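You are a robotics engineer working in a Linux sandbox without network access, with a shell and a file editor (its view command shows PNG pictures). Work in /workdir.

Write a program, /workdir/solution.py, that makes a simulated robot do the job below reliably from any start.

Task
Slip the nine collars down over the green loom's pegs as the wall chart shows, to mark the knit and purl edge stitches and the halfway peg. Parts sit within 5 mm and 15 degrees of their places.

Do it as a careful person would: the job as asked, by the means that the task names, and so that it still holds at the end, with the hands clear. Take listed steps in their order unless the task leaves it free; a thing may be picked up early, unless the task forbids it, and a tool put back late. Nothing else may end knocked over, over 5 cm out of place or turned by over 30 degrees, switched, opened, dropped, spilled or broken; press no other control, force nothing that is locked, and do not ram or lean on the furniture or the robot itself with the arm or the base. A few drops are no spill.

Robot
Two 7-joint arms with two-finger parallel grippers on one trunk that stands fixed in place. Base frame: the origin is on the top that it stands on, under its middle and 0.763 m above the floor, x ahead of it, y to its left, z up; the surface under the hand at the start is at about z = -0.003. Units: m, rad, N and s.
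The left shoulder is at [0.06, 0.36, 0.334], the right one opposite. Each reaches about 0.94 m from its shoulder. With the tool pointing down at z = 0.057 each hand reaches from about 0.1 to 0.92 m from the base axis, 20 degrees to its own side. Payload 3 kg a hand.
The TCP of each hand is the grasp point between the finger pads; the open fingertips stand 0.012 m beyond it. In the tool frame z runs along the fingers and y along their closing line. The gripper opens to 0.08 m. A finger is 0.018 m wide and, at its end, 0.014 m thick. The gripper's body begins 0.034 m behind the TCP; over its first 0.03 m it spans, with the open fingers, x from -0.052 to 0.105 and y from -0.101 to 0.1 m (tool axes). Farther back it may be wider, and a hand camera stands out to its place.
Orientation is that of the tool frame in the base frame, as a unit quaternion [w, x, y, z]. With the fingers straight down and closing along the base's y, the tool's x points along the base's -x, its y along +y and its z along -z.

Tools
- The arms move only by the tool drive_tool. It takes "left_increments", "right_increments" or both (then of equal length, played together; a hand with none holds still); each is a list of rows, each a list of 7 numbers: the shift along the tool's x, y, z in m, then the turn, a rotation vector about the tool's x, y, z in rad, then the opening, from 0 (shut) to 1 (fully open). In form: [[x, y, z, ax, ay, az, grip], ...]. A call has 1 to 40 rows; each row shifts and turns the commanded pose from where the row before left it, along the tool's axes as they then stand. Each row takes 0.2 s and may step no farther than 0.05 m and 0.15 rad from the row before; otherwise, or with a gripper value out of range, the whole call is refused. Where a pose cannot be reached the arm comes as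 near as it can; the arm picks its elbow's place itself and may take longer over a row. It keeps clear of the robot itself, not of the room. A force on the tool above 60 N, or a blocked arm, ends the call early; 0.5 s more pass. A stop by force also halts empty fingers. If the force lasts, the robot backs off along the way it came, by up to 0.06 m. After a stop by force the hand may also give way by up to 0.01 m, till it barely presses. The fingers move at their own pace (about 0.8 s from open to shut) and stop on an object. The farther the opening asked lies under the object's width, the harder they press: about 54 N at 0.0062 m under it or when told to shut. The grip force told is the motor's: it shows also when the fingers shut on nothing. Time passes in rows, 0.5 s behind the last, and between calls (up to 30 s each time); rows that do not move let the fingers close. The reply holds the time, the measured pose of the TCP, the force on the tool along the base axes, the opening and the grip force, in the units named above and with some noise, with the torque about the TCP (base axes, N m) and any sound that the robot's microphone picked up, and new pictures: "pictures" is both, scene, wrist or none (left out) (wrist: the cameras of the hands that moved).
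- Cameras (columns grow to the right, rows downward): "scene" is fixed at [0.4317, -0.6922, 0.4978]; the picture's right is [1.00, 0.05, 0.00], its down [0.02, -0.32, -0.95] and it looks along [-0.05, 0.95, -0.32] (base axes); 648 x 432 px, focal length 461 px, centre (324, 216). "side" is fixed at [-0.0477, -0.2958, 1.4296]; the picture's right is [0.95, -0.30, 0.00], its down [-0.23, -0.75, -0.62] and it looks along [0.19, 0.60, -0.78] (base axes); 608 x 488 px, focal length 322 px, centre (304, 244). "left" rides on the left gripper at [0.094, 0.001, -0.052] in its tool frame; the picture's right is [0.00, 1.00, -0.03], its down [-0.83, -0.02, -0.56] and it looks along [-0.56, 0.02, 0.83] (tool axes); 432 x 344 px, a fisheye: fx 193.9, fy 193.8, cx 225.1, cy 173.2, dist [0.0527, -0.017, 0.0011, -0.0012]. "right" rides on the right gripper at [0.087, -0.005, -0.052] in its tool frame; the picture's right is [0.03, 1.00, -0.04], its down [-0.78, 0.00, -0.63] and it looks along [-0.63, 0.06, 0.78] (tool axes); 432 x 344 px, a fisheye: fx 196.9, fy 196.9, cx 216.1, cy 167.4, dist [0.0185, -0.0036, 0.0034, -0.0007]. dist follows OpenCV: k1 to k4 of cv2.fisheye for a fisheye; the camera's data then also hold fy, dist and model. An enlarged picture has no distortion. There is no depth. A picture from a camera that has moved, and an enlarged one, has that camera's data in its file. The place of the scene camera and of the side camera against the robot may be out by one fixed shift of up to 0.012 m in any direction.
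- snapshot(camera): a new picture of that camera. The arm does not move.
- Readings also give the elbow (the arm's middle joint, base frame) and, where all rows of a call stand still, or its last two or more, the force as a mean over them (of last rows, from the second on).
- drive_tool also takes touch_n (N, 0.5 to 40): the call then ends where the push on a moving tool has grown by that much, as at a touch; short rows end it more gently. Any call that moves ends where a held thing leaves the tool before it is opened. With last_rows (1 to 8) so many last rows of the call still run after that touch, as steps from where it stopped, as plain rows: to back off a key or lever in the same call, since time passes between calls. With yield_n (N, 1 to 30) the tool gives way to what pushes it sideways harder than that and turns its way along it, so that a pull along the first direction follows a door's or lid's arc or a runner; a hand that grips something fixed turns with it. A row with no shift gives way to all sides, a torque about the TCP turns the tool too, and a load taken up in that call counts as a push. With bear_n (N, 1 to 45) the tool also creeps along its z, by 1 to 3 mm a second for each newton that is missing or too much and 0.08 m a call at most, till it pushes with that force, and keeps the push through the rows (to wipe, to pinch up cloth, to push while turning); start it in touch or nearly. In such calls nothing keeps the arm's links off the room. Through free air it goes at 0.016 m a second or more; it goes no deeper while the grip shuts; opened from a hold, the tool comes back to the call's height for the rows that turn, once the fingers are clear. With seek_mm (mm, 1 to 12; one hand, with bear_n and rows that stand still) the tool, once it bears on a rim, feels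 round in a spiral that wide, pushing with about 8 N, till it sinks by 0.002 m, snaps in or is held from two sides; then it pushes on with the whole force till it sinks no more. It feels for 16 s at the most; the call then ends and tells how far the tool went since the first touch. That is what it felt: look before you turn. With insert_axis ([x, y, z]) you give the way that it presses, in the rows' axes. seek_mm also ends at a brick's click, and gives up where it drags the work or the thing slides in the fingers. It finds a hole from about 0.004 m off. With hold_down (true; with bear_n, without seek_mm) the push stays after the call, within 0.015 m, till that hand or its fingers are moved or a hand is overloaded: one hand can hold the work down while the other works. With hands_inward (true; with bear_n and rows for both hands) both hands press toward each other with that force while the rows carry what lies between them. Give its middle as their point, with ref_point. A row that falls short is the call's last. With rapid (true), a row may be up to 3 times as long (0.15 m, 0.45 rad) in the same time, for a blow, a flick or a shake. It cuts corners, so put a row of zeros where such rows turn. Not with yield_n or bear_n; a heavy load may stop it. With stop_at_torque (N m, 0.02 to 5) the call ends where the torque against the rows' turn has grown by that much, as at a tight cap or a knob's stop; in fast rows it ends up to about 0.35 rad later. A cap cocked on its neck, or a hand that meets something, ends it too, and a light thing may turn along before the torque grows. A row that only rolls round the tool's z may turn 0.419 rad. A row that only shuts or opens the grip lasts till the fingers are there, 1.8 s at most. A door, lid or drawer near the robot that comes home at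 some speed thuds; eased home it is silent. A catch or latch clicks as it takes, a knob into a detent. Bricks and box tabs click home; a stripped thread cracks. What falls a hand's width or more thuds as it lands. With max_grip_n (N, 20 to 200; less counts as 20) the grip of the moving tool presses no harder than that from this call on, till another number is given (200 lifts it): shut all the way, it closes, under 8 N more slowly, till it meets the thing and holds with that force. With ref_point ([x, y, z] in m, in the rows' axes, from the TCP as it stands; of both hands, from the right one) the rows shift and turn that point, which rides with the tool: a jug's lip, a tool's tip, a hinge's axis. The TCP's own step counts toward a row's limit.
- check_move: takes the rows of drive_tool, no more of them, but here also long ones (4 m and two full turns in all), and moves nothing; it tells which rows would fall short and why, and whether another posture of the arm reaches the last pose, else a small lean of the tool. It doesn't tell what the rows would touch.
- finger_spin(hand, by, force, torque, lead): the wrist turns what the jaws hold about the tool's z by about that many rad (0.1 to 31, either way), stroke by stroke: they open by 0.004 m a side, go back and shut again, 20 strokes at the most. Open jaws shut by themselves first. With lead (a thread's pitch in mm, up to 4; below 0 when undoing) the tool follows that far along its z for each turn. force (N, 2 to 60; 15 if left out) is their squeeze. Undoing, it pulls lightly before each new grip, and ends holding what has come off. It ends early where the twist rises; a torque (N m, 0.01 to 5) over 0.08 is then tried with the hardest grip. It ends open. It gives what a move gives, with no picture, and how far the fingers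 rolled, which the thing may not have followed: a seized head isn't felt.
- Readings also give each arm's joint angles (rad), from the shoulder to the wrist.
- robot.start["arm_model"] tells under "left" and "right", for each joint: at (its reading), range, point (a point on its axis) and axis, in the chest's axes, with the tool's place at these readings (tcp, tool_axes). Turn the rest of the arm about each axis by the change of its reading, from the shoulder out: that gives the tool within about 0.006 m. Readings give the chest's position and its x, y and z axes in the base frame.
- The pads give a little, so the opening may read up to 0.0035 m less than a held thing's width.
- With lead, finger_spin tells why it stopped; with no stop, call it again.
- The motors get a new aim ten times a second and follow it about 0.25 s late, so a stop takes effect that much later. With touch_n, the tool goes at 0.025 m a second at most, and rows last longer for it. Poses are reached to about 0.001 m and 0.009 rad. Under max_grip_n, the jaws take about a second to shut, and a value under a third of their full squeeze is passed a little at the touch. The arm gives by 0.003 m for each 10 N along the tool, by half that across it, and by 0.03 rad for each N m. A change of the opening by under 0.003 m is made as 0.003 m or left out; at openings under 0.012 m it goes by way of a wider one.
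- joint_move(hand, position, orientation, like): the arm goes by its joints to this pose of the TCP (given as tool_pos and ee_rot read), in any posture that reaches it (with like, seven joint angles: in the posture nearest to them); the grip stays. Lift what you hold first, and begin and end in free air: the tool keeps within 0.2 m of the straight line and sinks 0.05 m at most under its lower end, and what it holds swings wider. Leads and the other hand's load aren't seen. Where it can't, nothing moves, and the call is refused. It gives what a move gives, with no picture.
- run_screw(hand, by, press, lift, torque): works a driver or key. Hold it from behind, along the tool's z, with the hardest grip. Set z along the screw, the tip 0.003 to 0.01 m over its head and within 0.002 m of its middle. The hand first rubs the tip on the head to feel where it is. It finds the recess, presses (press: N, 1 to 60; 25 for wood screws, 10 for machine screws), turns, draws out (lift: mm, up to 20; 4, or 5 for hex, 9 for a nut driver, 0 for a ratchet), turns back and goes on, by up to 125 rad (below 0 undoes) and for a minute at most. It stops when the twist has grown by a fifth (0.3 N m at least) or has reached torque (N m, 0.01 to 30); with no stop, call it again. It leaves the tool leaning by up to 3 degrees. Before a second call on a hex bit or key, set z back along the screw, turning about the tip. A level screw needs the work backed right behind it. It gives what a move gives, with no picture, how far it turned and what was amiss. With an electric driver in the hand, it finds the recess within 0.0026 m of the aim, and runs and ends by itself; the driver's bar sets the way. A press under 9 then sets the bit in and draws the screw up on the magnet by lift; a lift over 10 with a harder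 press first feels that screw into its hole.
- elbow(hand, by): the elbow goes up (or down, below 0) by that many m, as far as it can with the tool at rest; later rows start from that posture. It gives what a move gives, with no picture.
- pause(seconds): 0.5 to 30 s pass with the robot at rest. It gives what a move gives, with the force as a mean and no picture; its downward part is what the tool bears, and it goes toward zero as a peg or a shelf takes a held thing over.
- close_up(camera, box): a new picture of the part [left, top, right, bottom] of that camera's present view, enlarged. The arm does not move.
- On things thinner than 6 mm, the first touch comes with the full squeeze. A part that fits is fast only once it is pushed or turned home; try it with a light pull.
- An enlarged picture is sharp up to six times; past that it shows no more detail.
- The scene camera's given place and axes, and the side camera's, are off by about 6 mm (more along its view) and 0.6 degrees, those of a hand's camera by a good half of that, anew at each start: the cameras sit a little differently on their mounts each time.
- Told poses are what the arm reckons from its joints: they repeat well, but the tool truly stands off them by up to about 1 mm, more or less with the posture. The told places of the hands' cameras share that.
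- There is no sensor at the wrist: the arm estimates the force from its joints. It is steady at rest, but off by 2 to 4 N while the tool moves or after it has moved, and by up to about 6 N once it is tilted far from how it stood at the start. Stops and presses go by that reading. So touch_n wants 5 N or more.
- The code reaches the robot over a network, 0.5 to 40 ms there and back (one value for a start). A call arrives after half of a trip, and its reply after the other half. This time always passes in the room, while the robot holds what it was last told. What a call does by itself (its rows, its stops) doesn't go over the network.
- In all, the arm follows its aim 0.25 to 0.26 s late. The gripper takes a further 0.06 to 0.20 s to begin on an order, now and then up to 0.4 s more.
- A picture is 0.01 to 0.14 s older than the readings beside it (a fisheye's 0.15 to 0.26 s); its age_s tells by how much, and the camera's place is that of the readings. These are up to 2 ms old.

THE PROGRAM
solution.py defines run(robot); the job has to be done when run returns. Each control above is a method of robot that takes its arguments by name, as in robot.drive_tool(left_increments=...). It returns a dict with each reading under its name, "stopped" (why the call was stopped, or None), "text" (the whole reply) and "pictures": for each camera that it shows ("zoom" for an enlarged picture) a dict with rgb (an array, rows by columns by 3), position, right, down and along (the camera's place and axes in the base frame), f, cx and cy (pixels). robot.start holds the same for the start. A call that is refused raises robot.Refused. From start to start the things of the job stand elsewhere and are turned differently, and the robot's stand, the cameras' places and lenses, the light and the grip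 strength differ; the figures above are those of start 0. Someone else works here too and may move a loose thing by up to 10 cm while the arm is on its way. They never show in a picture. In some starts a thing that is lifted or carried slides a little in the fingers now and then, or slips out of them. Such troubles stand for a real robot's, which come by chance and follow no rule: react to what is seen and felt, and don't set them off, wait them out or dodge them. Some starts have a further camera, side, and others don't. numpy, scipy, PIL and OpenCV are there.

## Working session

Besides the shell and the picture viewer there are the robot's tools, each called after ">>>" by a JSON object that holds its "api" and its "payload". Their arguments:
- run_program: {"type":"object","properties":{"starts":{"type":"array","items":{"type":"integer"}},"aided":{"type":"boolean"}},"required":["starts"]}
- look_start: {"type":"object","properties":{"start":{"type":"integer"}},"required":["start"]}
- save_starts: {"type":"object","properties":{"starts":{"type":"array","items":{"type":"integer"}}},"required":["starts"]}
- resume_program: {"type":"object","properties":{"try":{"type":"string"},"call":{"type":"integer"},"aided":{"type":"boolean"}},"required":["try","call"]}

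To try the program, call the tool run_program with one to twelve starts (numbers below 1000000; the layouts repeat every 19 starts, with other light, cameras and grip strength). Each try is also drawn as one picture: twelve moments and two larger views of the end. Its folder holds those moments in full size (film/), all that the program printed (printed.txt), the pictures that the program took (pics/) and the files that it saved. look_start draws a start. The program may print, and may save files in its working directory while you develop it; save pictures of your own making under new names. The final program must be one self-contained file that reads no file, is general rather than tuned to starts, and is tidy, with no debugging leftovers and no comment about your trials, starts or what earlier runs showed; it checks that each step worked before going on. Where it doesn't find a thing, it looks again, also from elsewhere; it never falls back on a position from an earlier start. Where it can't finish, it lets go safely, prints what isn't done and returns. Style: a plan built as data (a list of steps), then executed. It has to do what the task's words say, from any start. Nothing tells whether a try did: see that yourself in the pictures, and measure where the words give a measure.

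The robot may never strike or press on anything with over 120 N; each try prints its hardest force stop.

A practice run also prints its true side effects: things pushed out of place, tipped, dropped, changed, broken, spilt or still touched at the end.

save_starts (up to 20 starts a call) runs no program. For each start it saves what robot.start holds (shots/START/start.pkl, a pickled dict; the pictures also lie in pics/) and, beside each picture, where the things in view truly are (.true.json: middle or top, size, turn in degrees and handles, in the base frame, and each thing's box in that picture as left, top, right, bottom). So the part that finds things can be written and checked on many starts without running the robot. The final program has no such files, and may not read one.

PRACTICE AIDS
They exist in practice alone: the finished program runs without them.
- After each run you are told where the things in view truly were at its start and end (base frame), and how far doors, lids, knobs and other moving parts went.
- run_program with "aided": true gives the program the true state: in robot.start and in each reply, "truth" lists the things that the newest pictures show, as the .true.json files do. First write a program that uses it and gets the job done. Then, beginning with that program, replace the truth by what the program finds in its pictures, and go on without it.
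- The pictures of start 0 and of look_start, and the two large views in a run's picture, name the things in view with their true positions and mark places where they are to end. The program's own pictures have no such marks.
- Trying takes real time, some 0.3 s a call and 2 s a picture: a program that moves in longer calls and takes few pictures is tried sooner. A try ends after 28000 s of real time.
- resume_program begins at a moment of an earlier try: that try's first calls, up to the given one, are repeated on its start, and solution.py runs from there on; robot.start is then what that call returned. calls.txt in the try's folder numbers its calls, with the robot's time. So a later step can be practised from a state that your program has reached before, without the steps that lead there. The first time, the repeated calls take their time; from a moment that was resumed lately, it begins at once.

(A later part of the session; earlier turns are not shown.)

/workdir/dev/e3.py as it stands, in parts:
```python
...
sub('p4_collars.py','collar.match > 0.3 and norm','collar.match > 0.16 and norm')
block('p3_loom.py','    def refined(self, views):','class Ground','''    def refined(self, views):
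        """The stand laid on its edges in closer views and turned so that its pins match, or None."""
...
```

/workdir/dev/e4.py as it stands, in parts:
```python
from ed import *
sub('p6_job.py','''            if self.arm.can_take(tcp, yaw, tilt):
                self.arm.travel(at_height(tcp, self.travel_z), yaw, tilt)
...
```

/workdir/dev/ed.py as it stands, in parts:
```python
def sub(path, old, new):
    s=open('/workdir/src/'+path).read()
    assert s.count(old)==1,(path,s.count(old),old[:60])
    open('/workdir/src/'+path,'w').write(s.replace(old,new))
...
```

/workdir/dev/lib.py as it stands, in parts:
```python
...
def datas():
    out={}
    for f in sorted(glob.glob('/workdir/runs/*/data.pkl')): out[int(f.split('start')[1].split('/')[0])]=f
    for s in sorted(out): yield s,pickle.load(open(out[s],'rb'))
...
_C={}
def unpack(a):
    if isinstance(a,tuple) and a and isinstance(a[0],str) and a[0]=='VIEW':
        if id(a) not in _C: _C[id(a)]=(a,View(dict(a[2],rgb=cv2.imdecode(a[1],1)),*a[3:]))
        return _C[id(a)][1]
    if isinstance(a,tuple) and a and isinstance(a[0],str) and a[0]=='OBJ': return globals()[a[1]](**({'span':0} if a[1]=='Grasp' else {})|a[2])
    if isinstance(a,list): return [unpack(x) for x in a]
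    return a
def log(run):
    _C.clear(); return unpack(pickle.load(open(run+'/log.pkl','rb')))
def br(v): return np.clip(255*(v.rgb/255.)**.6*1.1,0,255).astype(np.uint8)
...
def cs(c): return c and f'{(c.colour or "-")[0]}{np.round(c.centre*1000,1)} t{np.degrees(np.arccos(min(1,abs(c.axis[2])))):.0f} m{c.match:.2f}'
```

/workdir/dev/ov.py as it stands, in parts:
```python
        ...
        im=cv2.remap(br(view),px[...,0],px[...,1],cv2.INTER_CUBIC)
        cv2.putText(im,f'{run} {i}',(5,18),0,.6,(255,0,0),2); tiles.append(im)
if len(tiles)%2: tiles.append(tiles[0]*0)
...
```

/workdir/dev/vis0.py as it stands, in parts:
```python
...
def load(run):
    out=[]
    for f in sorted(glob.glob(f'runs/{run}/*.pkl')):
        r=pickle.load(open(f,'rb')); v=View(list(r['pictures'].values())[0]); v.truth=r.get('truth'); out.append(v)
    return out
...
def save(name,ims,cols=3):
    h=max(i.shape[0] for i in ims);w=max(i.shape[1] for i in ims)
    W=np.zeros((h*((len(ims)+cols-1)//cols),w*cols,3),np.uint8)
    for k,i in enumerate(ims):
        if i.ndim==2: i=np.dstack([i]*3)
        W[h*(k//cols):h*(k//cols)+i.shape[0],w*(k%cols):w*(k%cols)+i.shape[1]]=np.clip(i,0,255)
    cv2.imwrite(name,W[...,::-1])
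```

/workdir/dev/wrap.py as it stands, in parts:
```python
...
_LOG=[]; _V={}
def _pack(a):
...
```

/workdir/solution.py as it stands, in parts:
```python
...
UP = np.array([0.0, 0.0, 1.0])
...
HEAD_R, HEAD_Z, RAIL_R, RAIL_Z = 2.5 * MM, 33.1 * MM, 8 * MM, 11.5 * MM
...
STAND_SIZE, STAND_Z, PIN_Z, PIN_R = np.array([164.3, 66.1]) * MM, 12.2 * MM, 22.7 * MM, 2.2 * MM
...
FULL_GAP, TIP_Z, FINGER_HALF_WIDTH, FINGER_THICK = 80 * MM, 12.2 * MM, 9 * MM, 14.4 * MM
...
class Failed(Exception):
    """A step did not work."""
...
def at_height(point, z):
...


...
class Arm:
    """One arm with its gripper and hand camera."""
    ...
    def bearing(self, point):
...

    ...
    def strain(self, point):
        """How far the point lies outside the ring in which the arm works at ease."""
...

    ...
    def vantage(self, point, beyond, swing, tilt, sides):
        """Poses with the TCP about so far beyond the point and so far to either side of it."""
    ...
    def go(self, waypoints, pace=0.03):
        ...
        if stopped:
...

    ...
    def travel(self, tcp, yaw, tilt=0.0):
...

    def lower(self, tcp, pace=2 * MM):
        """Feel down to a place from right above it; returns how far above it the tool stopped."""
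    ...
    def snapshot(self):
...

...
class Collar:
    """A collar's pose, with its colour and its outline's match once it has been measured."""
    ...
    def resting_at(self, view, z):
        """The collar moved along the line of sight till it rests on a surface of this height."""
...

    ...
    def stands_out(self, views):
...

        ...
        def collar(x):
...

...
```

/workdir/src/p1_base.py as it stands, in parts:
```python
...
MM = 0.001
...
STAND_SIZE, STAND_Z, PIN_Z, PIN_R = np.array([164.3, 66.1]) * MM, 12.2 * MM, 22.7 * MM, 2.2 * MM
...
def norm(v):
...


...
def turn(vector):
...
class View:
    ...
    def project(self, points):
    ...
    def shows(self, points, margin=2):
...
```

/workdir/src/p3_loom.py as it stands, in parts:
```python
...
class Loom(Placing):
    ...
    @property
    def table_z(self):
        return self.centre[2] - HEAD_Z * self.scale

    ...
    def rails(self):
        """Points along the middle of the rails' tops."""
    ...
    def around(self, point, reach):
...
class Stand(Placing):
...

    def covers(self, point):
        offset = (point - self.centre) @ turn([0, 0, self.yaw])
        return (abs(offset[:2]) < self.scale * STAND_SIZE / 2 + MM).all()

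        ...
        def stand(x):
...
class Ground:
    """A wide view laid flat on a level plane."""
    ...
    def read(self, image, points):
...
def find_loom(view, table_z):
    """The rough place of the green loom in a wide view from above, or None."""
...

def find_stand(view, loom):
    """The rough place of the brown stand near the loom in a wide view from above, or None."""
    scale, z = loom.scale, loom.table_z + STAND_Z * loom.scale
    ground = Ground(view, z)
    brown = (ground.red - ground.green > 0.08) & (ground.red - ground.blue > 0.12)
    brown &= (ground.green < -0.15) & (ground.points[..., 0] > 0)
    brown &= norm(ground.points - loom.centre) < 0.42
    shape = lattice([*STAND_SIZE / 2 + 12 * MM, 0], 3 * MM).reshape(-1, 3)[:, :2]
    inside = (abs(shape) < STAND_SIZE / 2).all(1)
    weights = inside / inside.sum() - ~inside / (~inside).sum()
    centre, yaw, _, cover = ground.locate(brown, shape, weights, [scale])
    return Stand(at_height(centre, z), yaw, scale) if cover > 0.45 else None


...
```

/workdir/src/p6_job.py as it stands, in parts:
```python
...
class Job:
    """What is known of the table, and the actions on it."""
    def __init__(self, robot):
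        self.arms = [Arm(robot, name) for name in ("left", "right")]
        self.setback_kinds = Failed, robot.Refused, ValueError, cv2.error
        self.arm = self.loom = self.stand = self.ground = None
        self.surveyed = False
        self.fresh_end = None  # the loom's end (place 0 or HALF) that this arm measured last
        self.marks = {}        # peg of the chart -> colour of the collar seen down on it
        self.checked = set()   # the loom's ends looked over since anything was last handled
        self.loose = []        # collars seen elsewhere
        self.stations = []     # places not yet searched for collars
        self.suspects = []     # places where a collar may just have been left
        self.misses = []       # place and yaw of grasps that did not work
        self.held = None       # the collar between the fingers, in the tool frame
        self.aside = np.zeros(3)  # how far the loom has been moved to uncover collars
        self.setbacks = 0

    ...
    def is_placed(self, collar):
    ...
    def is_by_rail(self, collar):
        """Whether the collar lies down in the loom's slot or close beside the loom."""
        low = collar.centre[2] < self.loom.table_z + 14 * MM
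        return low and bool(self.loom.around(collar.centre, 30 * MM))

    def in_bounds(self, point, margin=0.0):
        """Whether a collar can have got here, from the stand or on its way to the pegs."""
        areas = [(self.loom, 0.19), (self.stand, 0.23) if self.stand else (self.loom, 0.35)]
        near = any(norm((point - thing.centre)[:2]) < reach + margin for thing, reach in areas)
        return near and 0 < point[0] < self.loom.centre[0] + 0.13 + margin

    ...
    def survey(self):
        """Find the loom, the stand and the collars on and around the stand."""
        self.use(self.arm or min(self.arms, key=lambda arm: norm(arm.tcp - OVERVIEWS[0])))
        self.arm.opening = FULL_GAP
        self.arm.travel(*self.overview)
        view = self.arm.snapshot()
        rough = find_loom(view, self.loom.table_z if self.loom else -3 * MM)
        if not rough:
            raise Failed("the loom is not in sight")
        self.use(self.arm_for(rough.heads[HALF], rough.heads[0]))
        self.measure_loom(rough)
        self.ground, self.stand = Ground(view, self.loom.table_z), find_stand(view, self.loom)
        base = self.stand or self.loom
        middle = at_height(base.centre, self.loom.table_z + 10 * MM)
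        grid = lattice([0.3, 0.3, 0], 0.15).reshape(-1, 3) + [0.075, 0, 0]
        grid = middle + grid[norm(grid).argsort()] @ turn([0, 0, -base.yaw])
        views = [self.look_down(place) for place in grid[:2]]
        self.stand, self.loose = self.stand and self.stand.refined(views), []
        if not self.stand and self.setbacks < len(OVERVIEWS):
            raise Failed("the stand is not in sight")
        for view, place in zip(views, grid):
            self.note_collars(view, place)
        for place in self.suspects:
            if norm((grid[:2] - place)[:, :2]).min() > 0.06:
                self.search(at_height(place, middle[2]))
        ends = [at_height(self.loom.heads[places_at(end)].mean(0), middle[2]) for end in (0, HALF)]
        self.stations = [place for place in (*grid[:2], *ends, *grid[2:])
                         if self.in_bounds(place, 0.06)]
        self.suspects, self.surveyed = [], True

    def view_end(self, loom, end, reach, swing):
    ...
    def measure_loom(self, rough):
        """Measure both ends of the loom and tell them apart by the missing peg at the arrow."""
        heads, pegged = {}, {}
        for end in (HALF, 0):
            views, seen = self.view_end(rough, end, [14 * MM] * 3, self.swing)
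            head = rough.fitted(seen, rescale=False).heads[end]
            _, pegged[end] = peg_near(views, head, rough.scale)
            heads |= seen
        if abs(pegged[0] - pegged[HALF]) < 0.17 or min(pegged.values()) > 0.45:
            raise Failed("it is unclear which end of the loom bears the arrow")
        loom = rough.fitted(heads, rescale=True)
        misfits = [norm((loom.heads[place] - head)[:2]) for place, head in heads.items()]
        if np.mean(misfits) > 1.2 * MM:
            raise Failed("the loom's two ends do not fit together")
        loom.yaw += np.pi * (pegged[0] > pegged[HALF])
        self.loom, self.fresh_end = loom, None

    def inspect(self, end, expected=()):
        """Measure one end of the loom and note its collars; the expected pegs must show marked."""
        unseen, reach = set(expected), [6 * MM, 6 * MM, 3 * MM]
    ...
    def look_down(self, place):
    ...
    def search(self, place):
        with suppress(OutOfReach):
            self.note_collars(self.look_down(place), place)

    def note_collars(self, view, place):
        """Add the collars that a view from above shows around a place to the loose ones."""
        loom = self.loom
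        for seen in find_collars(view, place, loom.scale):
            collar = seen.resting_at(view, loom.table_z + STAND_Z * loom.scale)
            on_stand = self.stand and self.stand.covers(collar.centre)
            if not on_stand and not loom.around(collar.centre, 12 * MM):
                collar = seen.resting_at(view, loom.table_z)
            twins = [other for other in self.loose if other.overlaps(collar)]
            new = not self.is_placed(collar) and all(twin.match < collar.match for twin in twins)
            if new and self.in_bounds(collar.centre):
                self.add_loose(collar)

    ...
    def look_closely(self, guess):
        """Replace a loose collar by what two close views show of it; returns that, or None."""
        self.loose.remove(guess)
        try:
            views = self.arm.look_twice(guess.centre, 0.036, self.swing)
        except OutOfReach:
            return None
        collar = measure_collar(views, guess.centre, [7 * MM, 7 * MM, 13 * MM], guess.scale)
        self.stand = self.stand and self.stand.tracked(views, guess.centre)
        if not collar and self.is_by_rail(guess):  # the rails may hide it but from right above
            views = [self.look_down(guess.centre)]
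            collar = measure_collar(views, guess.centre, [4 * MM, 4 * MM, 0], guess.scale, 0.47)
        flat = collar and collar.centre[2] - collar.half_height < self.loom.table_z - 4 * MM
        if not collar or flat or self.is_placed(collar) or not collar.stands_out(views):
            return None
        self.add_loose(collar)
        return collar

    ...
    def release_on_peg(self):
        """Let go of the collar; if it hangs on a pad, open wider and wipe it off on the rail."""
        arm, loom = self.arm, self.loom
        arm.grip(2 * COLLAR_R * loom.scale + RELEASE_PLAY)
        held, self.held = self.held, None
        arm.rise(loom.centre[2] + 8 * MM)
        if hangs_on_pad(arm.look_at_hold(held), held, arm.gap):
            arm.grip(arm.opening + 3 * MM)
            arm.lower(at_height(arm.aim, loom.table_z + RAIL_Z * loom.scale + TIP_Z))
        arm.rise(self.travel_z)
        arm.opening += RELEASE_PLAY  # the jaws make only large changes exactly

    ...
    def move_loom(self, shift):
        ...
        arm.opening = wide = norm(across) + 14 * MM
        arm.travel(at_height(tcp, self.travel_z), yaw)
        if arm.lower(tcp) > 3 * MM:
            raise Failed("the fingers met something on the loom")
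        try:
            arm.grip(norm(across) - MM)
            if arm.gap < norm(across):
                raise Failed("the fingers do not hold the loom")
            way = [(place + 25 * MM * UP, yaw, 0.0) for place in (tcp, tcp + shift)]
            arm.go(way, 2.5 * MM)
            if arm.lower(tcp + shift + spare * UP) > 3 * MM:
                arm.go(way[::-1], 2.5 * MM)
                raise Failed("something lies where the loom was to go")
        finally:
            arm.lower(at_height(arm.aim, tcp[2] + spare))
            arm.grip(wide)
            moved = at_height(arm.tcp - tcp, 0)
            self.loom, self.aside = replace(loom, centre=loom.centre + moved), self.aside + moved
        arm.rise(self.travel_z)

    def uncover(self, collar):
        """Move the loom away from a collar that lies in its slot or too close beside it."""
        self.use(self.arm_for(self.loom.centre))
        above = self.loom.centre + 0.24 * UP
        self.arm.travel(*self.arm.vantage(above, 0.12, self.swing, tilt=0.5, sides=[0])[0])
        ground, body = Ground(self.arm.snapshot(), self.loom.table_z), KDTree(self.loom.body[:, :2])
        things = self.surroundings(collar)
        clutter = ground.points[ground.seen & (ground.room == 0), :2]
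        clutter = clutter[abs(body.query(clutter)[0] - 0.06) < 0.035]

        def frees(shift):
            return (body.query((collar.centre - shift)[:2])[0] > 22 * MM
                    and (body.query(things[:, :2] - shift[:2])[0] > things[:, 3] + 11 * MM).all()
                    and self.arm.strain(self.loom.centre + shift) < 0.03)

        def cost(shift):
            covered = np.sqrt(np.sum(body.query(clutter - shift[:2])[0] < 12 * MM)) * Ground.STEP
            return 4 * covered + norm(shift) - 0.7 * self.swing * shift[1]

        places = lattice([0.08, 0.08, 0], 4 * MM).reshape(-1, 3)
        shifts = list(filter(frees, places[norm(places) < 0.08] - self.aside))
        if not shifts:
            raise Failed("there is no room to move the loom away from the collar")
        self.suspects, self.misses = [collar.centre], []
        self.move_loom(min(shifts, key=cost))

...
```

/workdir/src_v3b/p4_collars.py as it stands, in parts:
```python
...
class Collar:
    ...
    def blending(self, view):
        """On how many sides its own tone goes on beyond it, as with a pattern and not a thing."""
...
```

View /workdir/v/a.png

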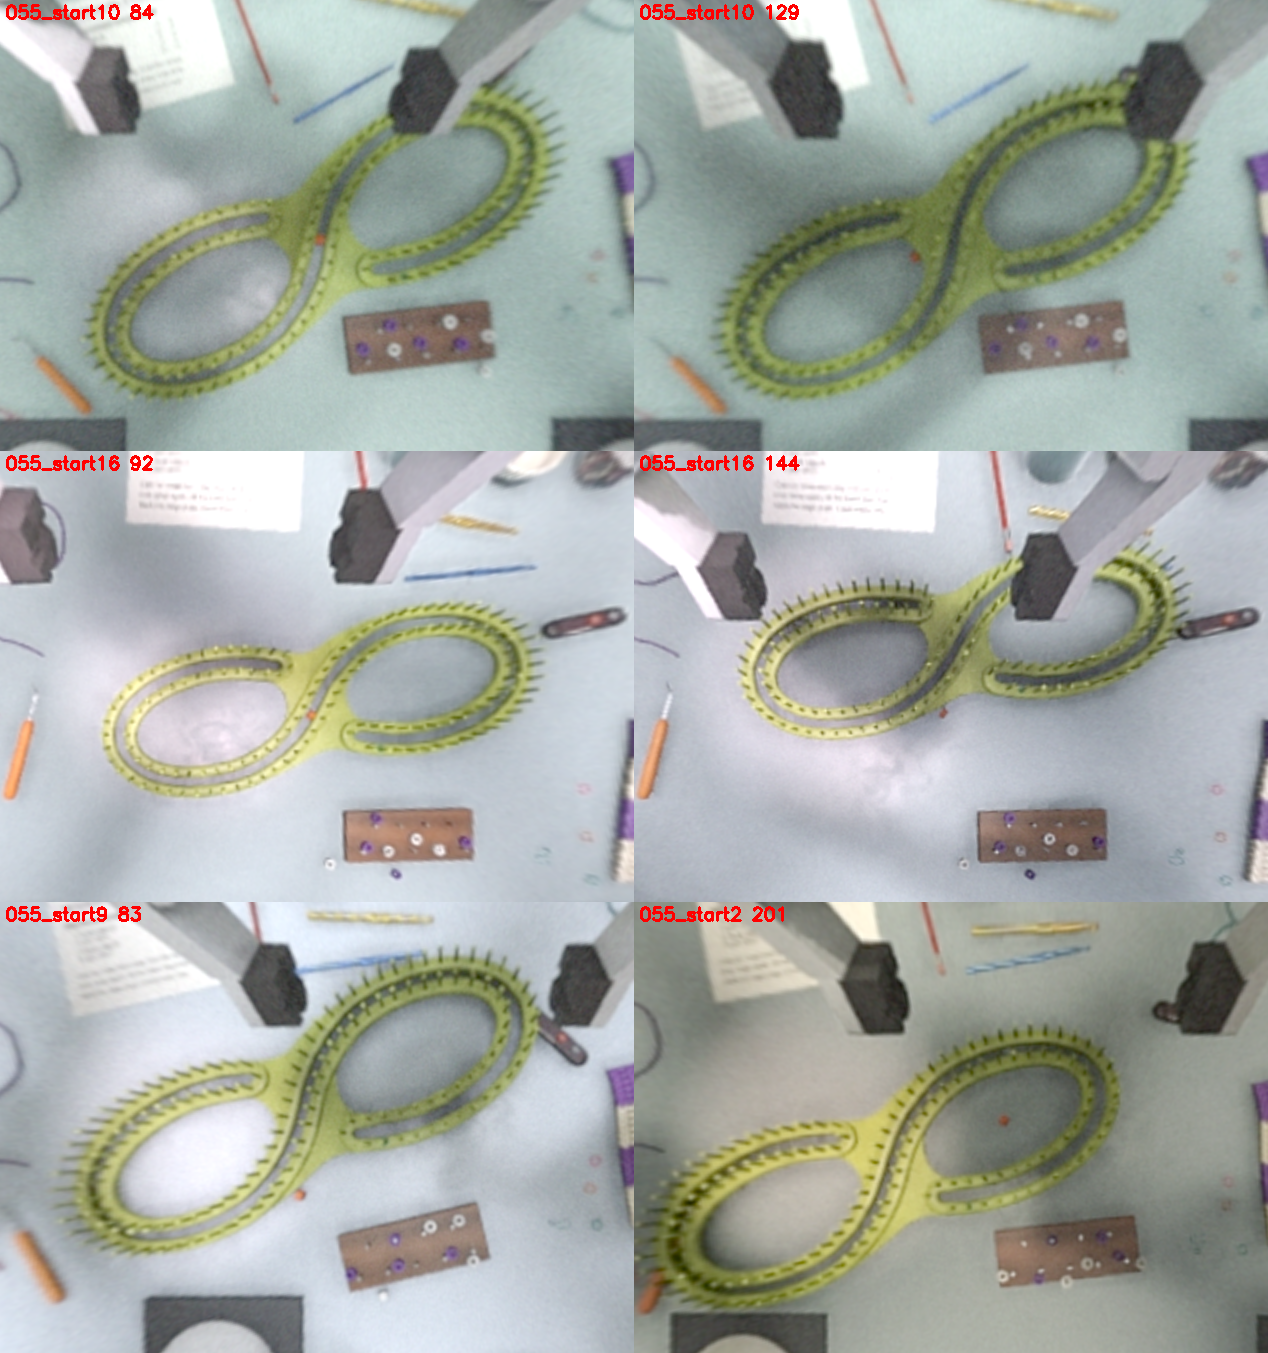

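```bash
cd /workdir/dev && cat > ms.py <<'E'
from lib import *
from PIL import Image
tiles=[]
for run,lo,hi,p in [('055_start16',143,235,(402,39,1)),('055_start9',82,186,(282,262,-4)),('055_start2',200,282,(392,46,2)),('055_start10',128,260,(362,62,2))]:
    L=log('/workdir/runs/'+run); p=np.array(p)*MM; print(run); k=0
    for i in range(lo,hi):
        n,a,r,x=L[i]
        if n=='find_collars':
            d=abs(a[1]-p)[:2].max()
            if d<.13:
                print('  ',i,np.round(a[1]*1000),'d',round(d*1000),'shows',a[0].shows(p,12),[cs(c) for c in r if norm((c.centre-p)[:2])<.02])
                if d<.1 and k<3:
                    k+=1; im=br(a[0]); cv2.circle(im,tuple(int(u) for u in a[0].project(p)),35,(0,255,255),1); im=cv2.resize(im,(400,400)); cv2.putText(im,f'{run} {i}',(5,18),0,.6,(255,0,0),2); tiles.append(im)
        if n=='survey': print(' survey')
    while len(tiles)%3: tiles.append(np.zeros((400,400,3),np.uint8))
Image.fromarray(np.vstack([np.hstack(tiles[i:i+3]) for i in range(0,len(tiles),3)])).save('/workdir/v/a.png')
E
python3 ms.py
```

```text
055_start16
 survey
   150 [399.  36.  10.] d 3 shows True ['o[400.1  39.6   9.7] t87 m0.74']
   151 [485.  22.  10.] d 83 shows True ['o[404.2  38.9   9.7] t85 m0.66']
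   156 [439. -55.  10.] d 94 shows True ['o[402.1  35.6   9.7] t83 m0.62']
   159 [529.  99.  10.] d 127 shows False []
   160 [404.   3.  10.] d 36 shows True ['o[401.2  38.2   9.7] t7 m0.49']
   168 [401. 153.  10.] d 114 shows True []
 survey
   186 [440. -56.  10.] d 95 shows True []
   187 [529.  99.  10.] d 127 shows True []
   188 [403.   0.  10.] d 39 shows True ['o[401.4  37.   10.2] t84 m0.71']
   196 [399. 150.  10.] d 111 shows False []
 survey
   216 [440. -55.  10.] d 94 shows True ['o[403.3  34.6   9.7] t82 m0.71']
   219 [529.  99.  10.] d 127 shows False []
   220 [404.   5.  10.] d 34 shows True ['o[401.2  37.5   9.7] t85 m0.66']
   228 [400. 155.  10.] d 116 shows True []
055_start9
 survey
   87 [203. 197.   5.] d 79 shows True ['o[279.2 261.    5.1] t51 m0.82']
   89 [282. 264.   5.] d 2 shows True ['o[282.2 263.3   5.1] t86 m0.68']
   90 [391. 256.   5.] d 109 shows True []
   94 [203. 197.   5.] d 79 shows True ['o[279.3 260.9   5.1] t51 m0.74']
   98 [362. 158.   5.] d 104 shows False []
   100 [349. 234.   5.] d 67 shows True ['o[284.5 262.2   5.1] t86 m0.70']
   106 [167. 343.   5.] d 115 shows True []
   108 [312. 379.   5.] d 117 shows False []
 survey
   122 [205. 194.   5.] d 77 shows True ['o[279.2 260.6   5.5] t51 m0.79']
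   127 [205. 194.   5.] d 77 shows True ['o[279.4 260.9   5.5] t84 m0.74']
   131 [362. 158.   5.] d 104 shows True ['o[286.1 258.5   5.5] t85 m0.70']
   135 [351. 230.   5.] d 69 shows True ['o[286.1 261.3   5.5] t87 m0.81']
   141 [169. 339.   5.] d 113 shows False []
   143 [315. 375.   5.] d 113 shows False []
 survey
   157 [207. 197.   5.] d 75 shows True ['o[279.5 260.8   4.9] t85 m0.74']
   162 [207. 197.   5.] d 75 shows True ['o[279.5 260.8   4.9] t84 m0.71']
   166 [363. 158.   5.] d 104 shows True ['o[286.  258.4   4.9] t84 m0.76']
   170 [353. 233.   5.] d 71 shows True ['o[285.4 261.6   4.9] t86 m0.74']
   176 [171. 343.   5.] d 111 shows False []
   178 [317. 378.   5.] d 116 shows False []
055_start2
 survey
   207 [393.  47.  12.] d 1 shows True ['o[392.5  47.4  12.1] t3 m0.58']
   213 [305.  85.  12.] d 87 shows True []
   215 [379.  61.  12.] d 15 shows True ['o[391.7  47.7  12.1] t6 m0.59']
 survey
   235 [304.  85.  12.] d 88 shows True ['o[387.2  48.5  12.2] t9 m0.59']
   239 [380.  65.  12.] d 19 shows True ['o[391.6  47.2  12.2] t86 m0.77']
   244 [397. -84.  12.] d 130 shows True []
 survey
   276 [305.  84.  12.] d 87 shows True ['o[387.8  47.8  12.1] t2 m0.54']
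055_start10
 survey
   133 [254. -17.  11.] d 108 shows False []
   135 [377.  26.  11.] d 36 shows True ['o[355.9  69.2  11.1] t82 m0.82']
   136 [371.  26.  11.] d 36 shows True ['o[355.4  69.4  11.1] t83 m0.83']
   139 [254. -17.  11.] d 108 shows False []
   142 [393. 125.  11.] d 63 shows True ['o[358.   74.1  11.1] t7 m0.63']
   145 [403.  -0.  11.] d 62 shows True ['o[357.   68.6  11.1] t72 m0.79']
   151 [237. 133.  11.] d 125 shows False []
   153 [387. 149.  11.] d 87 shows True ['o[357.8  74.8  11.1] t8 m0.68']
 survey
   165 [255. -11.  11.] d 107 shows False []
   168 [255. -11.  11.] d 107 shows False []
   171 [394. 126.  11.] d 64 shows True ['o[359.6  75.   11.3] t7 m0.64']
   174 [404.   6.  11.] d 56 shows True ['o[358.4  69.2  11.3] t74 m0.75']
   180 [238. 138.  11.] d 124 shows False []
   182 [387. 155.  11.] d 93 shows True ['o[359.   76.3  11.3] t88 m0.73']
 survey
   194 [254. -12.  12.] d 108 shows True ['o[351.6  67.9  11.7] t90 m0.56']
 survey
   202 [253. -16.  11.] d 109 shows True []
   208 [253. -16.  11.] d 109 shows True ['o[348.6  65.6  10.9] t6 m0.49']
   213 [394. 125.  11.] d 63 shows True ['o[359.2  74.2  10.9] t8 m0.66']
   216 [402.   1.  11.] d 61 shows True ['o[357.4  68.9  10.9] t73 m0.78']
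   222 [236. 133.  11.] d 126 shows False []
   224 [385. 150.  11.] d 88 shows True ['o[358.4  75.3  10.9] t8 m0.65']
 survey
   236 [255. -11.  11.] d 107 shows True []
   239 [255. -11.  11.] d 107 shows True []
   242 [394. 126.  11.] d 64 shows True ['o[359.3  75.8  11.1] t84 m0.77']
   245 [404.   6.  11.] d 56 shows True ['o[358.4  70.4  11.1] t76 m0.66']
   251 [237. 138.  11.] d 125 shows False []
   253 [386. 155.  11.] d 93 shows True ['o[359.   77.6  11.1] t9 m0.61']
```

View /workdir/v/a.png

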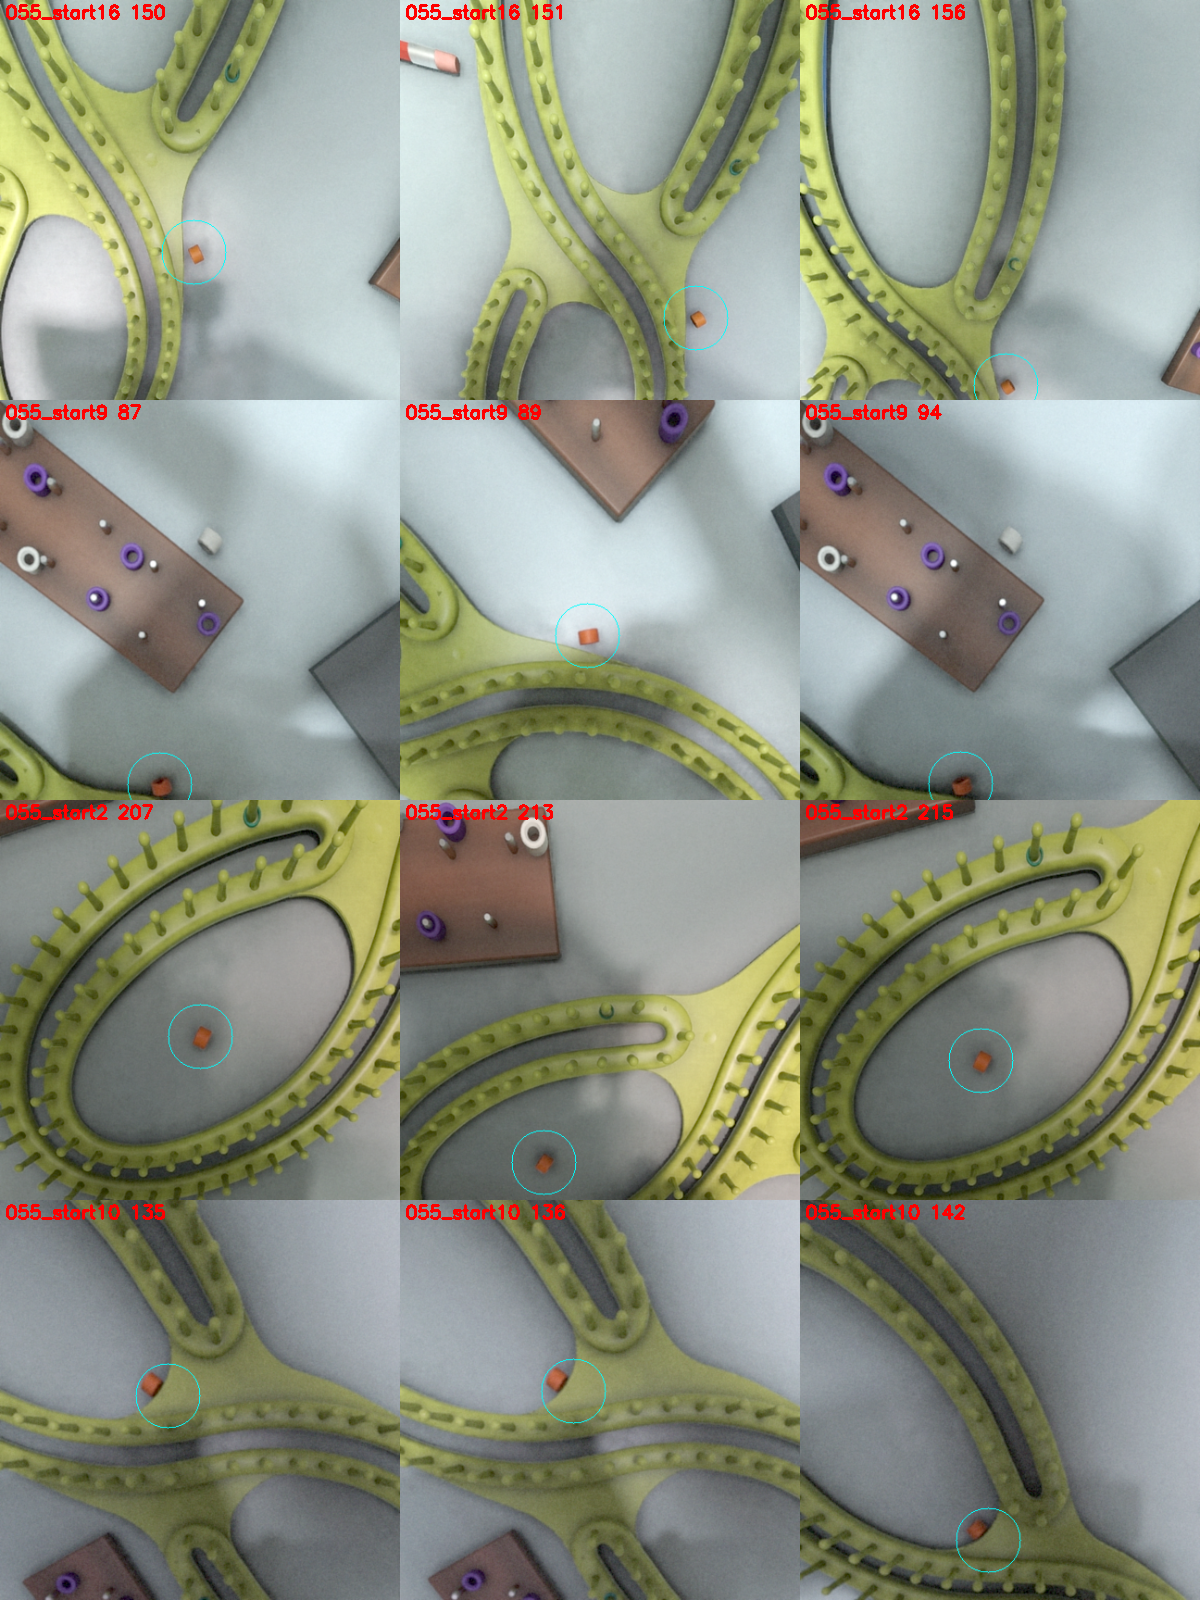

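```bash
cd /workdir/dev && python3 - <<'E'
from lib import *
for run in ['055_start16','055_start9','055_start2']:
    L=log('/workdir/runs/'+run); print(run); out=[]
    for i,(n,a,r,x) in enumerate(L):
        if n=='find_stand': out.append(f'\n {i} table {a[1].table_z*1000:.1f} stand {bool(r)}'); k=0
        if n=='measure_collar' and r and (k<1 or r.centre[1]<-.25):
            k+=1; out.append(f'{cs(r)} foot {(r.centre[2]-r.half_height)*1000:.1f} bl {np.mean([r.blending(v) for v in a[0]]):.2f}')
    print(' '.join(out))
# heights of the collars' feet over the table for picks away from stand and loom, all logs
import collections
rows=[]
for run in sorted(glob.glob('/workdir/runs/0[45]*')):
    if not glob.glob(run+'/log.pkl'): continue
    try: L=pickle.load(open(run+'/log.pkl','rb'))
    except Exception: continue
    loom=stand=None
    for n,a,r,x in L:
        if n=='find_stand':
            l=unpack(a[1]); tz=l.table_z if loom is None else min(tz,l.table_z); loom=l; stand=unpack(r) or stand
        if n=='pick' and loom and stand:
            c=unpack(a[1]); o=abs((c.centre-stand.centre)@turn([0,0,stand.yaw]))[:2]-stand.scale*STAND_SIZE/2
            rows.append((o.max()*1000,norm((loom.body-c.centre)[:,:2]).min()*1000,(c.centre[2]-c.half_height-tz)*1000,c.match,c.upright))
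R=np.array(rows); S=R[(R[:,0]>8)&(R[:,1]>14)]; print(len(R),len(S),np.percentile(S[:,2],[0,1,5,50,95,99,100])); print(S[S[:,2]>2])
E
```

```text
055_start16

 5 table -4.6 stand True o[ 278.7 -113.2   11.3] t3 m0.77 foot 7.4 bl 0.00 
 31 table -4.8 stand True o[470.2 -11.6   7.5] t88 m0.51 foot 1.8 bl 0.00 
 95 table -5.0 stand True o[398.5  35.7   0.7] t83 m0.55 foot -5.3 bl 0.00 
 147 table -0.3 stand True o[400.4  39.3   1.2] t88 m0.85 foot -4.5 bl 0.00 
 180 table 0.2 stand True o[400.7  38.8   1.1] t90 m0.86 foot -4.5 bl 0.00 
 210 table -0.3 stand True o[401.   39.2   0.7] t88 m0.88 foot -5.0 bl 0.00 o[ 512.1 -296.     7.7] t51 m0.38 foot 1.0 bl 0.00 
 253 table -0.6 stand True 
 300 table -4.3 stand True o[401.5  38.8  -0.4] t5 m0.34 foot -4.6 bl 0.00 
 346 table -0.2 stand True o[400.5  39.4   0.6] t88 m0.84 foot -5.1 bl 0.00 
 379 table 0.3 stand True o[400.9  39.    0.4] t90 m0.84 foot -5.2 bl 0.00 
 407 table -0.1 stand True o[400.9  39.1   0.8] t89 m0.75 foot -4.8 bl 0.00 
 437 table 0.1 stand True o[400.7  38.9   1.5] t88 m0.82 foot -4.2 bl 0.00 
 467 table 0.4 stand True
055_start9

 5 table -10.1 stand True o[190.3 115.    7.9] t2 m0.76 foot 3.4 bl 0.00 
 31 table -10.0 stand True o[282.4 264.3  -4.1] t86 m0.70 foot -10.8 bl 0.00 
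 80 table -5.4 stand True 
 86 table -4.9 stand True o[282.1 263.   -4. ] t90 m0.80 foot -10.4 bl 0.00 
 120 table -4.5 stand True o[282.3 263.1  -3.7] t90 m0.86 foot -10.1 bl 0.00 
 155 table -5.1 stand True o[282.4 263.   -3.7] t88 m0.81 foot -10.2 bl 0.00 
 190 table -4.0 stand True o[282.1 263.5  -4.3] t90 m0.54 foot -10.7 bl 0.00 
 254 table -10.2 stand True o[282.2 262.5  -4.2] t88 m0.80 foot -10.7 bl 0.00 
 296 table -10.0 stand True o[417.7 257.8   0.3] t7 m0.43 foot -4.8 bl 0.00 
 320 table -9.6 stand True o[415.3 160.3  -4.8] t4 m0.69 foot -9.4 bl 0.00
055_start2

 5 table -5.1 stand True o[254.4 -43.9  11.7] t3 m0.79 foot 7.3 bl 0.00 
 31 table -4.9 stand True o[307.8 128.1   1.7] t87 m0.68 foot -4.7 bl 0.00 
 99 table -4.3 stand True o[307.6 126.7   1.8] t90 m0.72 foot -4.3 bl 0.00 
 155 table -4.1 stand True o[392.6  47.    1.7] t90 m0.51 foot -4.5 bl 0.00 
 204 table 2.1 stand True o[392.5  46.5   1.7] t89 m0.85 foot -4.5 bl 0.00 
 229 table 2.2 stand True o[392.4  46.4   1.9] t89 m0.83 foot -4.4 bl 0.00 
 253 table 2.1 stand True o[392.5  46.3   2. ] t87 m0.64 foot -4.4 bl 0.00
354 144 [-2.33 -1.26 -0.7   0.55  2.8   5.48  5.98]
[[197.99 134.65   2.98   0.41   1.  ]
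 [180.3  151.49   4.75   0.34   1.  ]
 [ 93.94  14.42   3.37   0.53   0.  ]
 [ 70.59  14.89   4.97   0.48   0.  ]
 [219.17  68.26   5.98   0.38   0.  ]
 [100.13  15.09   3.21   0.34   1.  ]
 [114.68  14.38   5.51   0.5    0.  ]
 [185.69  14.27   5.44   0.43   1.  ]]
```

```bash
cd /workdir/dev && python3 - <<'E'
from lib import *
from PIL import Image
rows=[];tiles=[]
for run in sorted(glob.glob('/workdir/runs/0[345]*')):
    if not glob.glob(run+'/log.pkl') or run.split('/')[-1]<'034': continue
    try: L=pickle.load(open(run+'/log.pkl','rb'))
    except Exception: continue
    loom=stand=None; last=None
    import lib; lib._C.clear()
    for n,a,r,x in L:
        if n=='measure_collar' and r: last=(a,r)
        if n=='find_stand':
            l=unpack(a[1]); tz=l.table_z if loom is None else min(tz,l.table_z); loom=l; stand=unpack(r) or stand
        if n=='pick' and loom and stand:
            c=unpack(a[1]); o=abs((c.centre-stand.centre)@turn([0,0,stand.yaw]))[:2]-stand.scale*STAND_SIZE/2
            if o.max()>.02 and norm((loom.body-c.centre)[:,:2]).min()>.025:
                rows.append(('pwo'.index(c.colour[0]),(c.centre[2]-c.half_height-tz)*1000,c.match,c.upright))
                if c.match<.52:
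                    v=unpack(last[0][0])[0]; u=v.project(c.centre).astype(int); im=cv2.resize(cv2.getRectSubPix(br(v),(300,300),(int(u[0]),int(u[1]))),(200,200))
                    cv2.putText(im,f'{run.split("/")[-1][:3]}{run.split("start")[-1]:>4} {c.colour[0]} {c.match:.2f} {rows[-1][1]:.1f}',(2,14),0,.45,(255,0,0),1); tiles.append(im)
R=np.array(rows)
for k in range(3): print('pwo'[k],(R[:,0]==k).sum(),np.percentile(R[R[:,0]==k,2],[0,2,5,10,50]),np.percentile(R[R[:,0]==k,1],[0,50,95,100]))
while len(tiles)%6: tiles.append(tiles[0]*0)
Image.fromarray(np.vstack([np.hstack(tiles[i:i+6]) for i in range(0,len(tiles),6)])).save('/workdir/v/a.png')
E
```

```text
p 19 [0.34 0.37 0.4  0.57 0.7 ] [-1.1   0.65  3.16  4.75]
w 17 [0.41 0.43 0.46 0.48 0.63] [-1.3   0.44  1.32  1.45]
o 47 [0.38 0.58 0.63 0.64 0.76] [-0.88  0.72  1.77  5.98]
```

View /workdir/v/a.png

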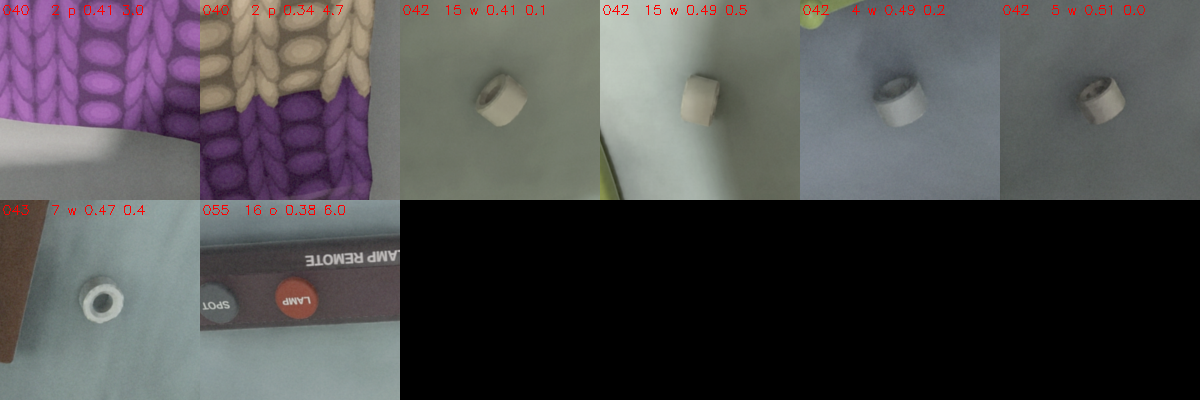

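```bash
cd /workdir/dev && python3 - <<'E'
from ed import *
f='p3_loom.py'
sub(f,'    def table_z(self):','    def foot_z(self):')
sub(f,'def find_stand(view, loom):','def find_stand(view, loom, table_z):')
sub(f,'loom.scale, loom.table_z + STAND_Z','loom.scale, table_z + STAND_Z')
sub(f,'''    def covers(self, point):''','''    def covers(self, point, margin):''')
sub(f,'STAND_SIZE / 2 + MM).all()','STAND_SIZE / 2 + margin).all()')
f='p6_job.py'
sub(f,'''        self.surveyed = False
        self.fresh''','''        self.surveyed, self.table_z = False, np.inf
        self.fresh''')
sub(f,'< self.loom.table_z + 14 * MM','< self.loom.foot_z + 14 * MM')
sub(f,'find_loom(view, self.loom.table_z if','find_loom(view, self.loom.foot_z if')
sub(f,'''        self.ground, self.stand = Ground(view, self.loom.table_z), find_stand(view, self.loom)
''','''        self.ground = Ground(view, self.table_z)
        self.stand = find_stand(view, self.loom, self.table_z)
''')
sub(f,'''        self.stations = [place for place in (*grid[:2], *ends, *grid[2:])
                         if self.in_bounds(place, 0.06)]
        self.suspects, self.surveyed = [], True
''','''        self.stations, self.suspects, self.surveyed = [*grid[:2], *ends, *grid[2:]], [], True
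''')
sub(f,'''        self.loom, self.fresh_end = loom, None
''','''        self.loom, self.fresh_end = loom, None
        if loom.foot_z < self.table_z + 2 * MM:  # else it has come to lie on something
            self.table_z = loom.foot_z
''')
sub(f,'''        with suppress(OutOfReach):
            self.note_collars(self.look_down(place), place)
''','''        """Look for collars around a place, keeping the hand off the things behind the loom."""
        if self.in_bounds(place, 0.06):
            place = np.minimum(place, [self.loom.centre[0] + 0.05, np.inf, np.inf])
            with suppress(OutOfReach):
                self.note_collars(self.look_down(place), place)
''')
sub(f,'seen.resting_at(view, loom.table_z + STAND_Z','seen.resting_at(view, self.table_z + STAND_Z')
sub(f,'seen.resting_at(view, loom.table_z)','seen.resting_at(view, self.table_z)')
sub(f,'self.stand.covers(collar.centre)','self.stand.covers(collar.centre, 1 * MM)')
sub(f,'''        flat = collar and collar.centre[2] - collar.half_height < self.loom.table_z - 4 * MM
        if not collar or flat or self.is_placed(collar) or not collar.stands_out(views):
''','''        if not collar or self.is_placed(collar) or not self.is_real(collar, views):
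''')
sub(f,'''    def in_bounds(self''','''    def is_real(self, collar, views):
        """Whether it is a thing that rests on something, and not a print, a pattern or a key."""
        height = collar.centre[2] - collar.half_height - self.table_z
        rests = (height < 2.5 * MM or self.loom.around(collar.centre, 35 * MM)
                 or self.stand and self.stand.covers(collar.centre, 15 * MM))
        return height > -4 * MM and (rests or collar.match > 0.55) and collar.stands_out(views)

    def in_bounds(self''')
sub(f,'loom.table_z + RAIL_Z * loom.scale + TIP_Z','loom.rails[0, 2] + TIP_Z')
s=open('/workdir/src/'+f).read().replace('self.loom.table_z','self.table_z'); open('/workdir/src/'+f,'w').write(s)
sub(f,'''            way = [(place + 25 * MM * UP, yaw, 0.0) for place in (tcp, tcp + shift)]
            arm.go(way, 2.5 * MM)
            if arm.lower(tcp + shift + spare * UP) > 3 * MM:
                arm.go(way[::-1], 2.5 * MM)
                raise Failed("something lies where the loom was to go")
''','''            arm.go([(place + 35 * MM * UP, yaw, 0.0) for place in (tcp, tcp + shift)], 4 * MM)
''')
sub(f,'''        above = self.loom.centre + 0.24 * UP
        self.arm.travel(*self.arm.vantage(above, 0.12, self.swing, tilt=0.5, sides=[0])[0])
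        ground, body = Ground(self.arm.snapshot(), self.table_z), KDTree(self.loom.body[:, :2])
''','''        arm, above = self.arm, self.loom.centre + 0.29 * UP
        arm.travel(*arm.vantage(above, 0.16, -arm.bearing(above), tilt=0.5, sides=[0])[0])
        ground, body = Ground(arm.snapshot(), self.table_z), KDTree(self.loom.body[:, :2])
''')
sub(f,'and self.arm.strain(self.loom.centre + shift)','and arm.strain(self.loom.centre + shift)')
E
grep -n "table_z" ../src/*.py | grep -v "self.table_z"; cat > un.py <<'E'


def _mv(self,shift): _LOG.append(['SHIFT',[shift],None,None])
Job.move_loom=_mv
_sn=Arm.snapshot
def _s2(self):
    v=_sn(self); _LOG.append(['SNAP',_pack([v]),None,None]); return v
Arm.snapshot=_s2
def _run(robot):
    job=Job(robot); job.survey()
    with suppress(Failed): job.uncover(Collar(at_height(job.loom.centre,job.table_z+.004),UP,1))
    _LOG.append(['JOB',_pack([job.loom,job.stand,job.loose,job.table_z,job.arm.shoulder]),None,None])
E
cd ..; cat src/p*.py dev/wrap.py dev/un.py > solution.py
```

```text
../src/p3_loom.py:154:def find_loom(view, table_z):
../src/p3_loom.py:156:    ground = Ground(view, table_z + RAIL_Z)
../src/p3_loom.py:162:    return Loom(at_height(centre, table_z + HEAD_Z * scale), yaw, scale)
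../src/p3_loom.py:165:def find_stand(view, loom, table_z):
../src/p3_loom.py:167:    scale, z = loom.scale, table_z + STAND_Z * loom.scale
```

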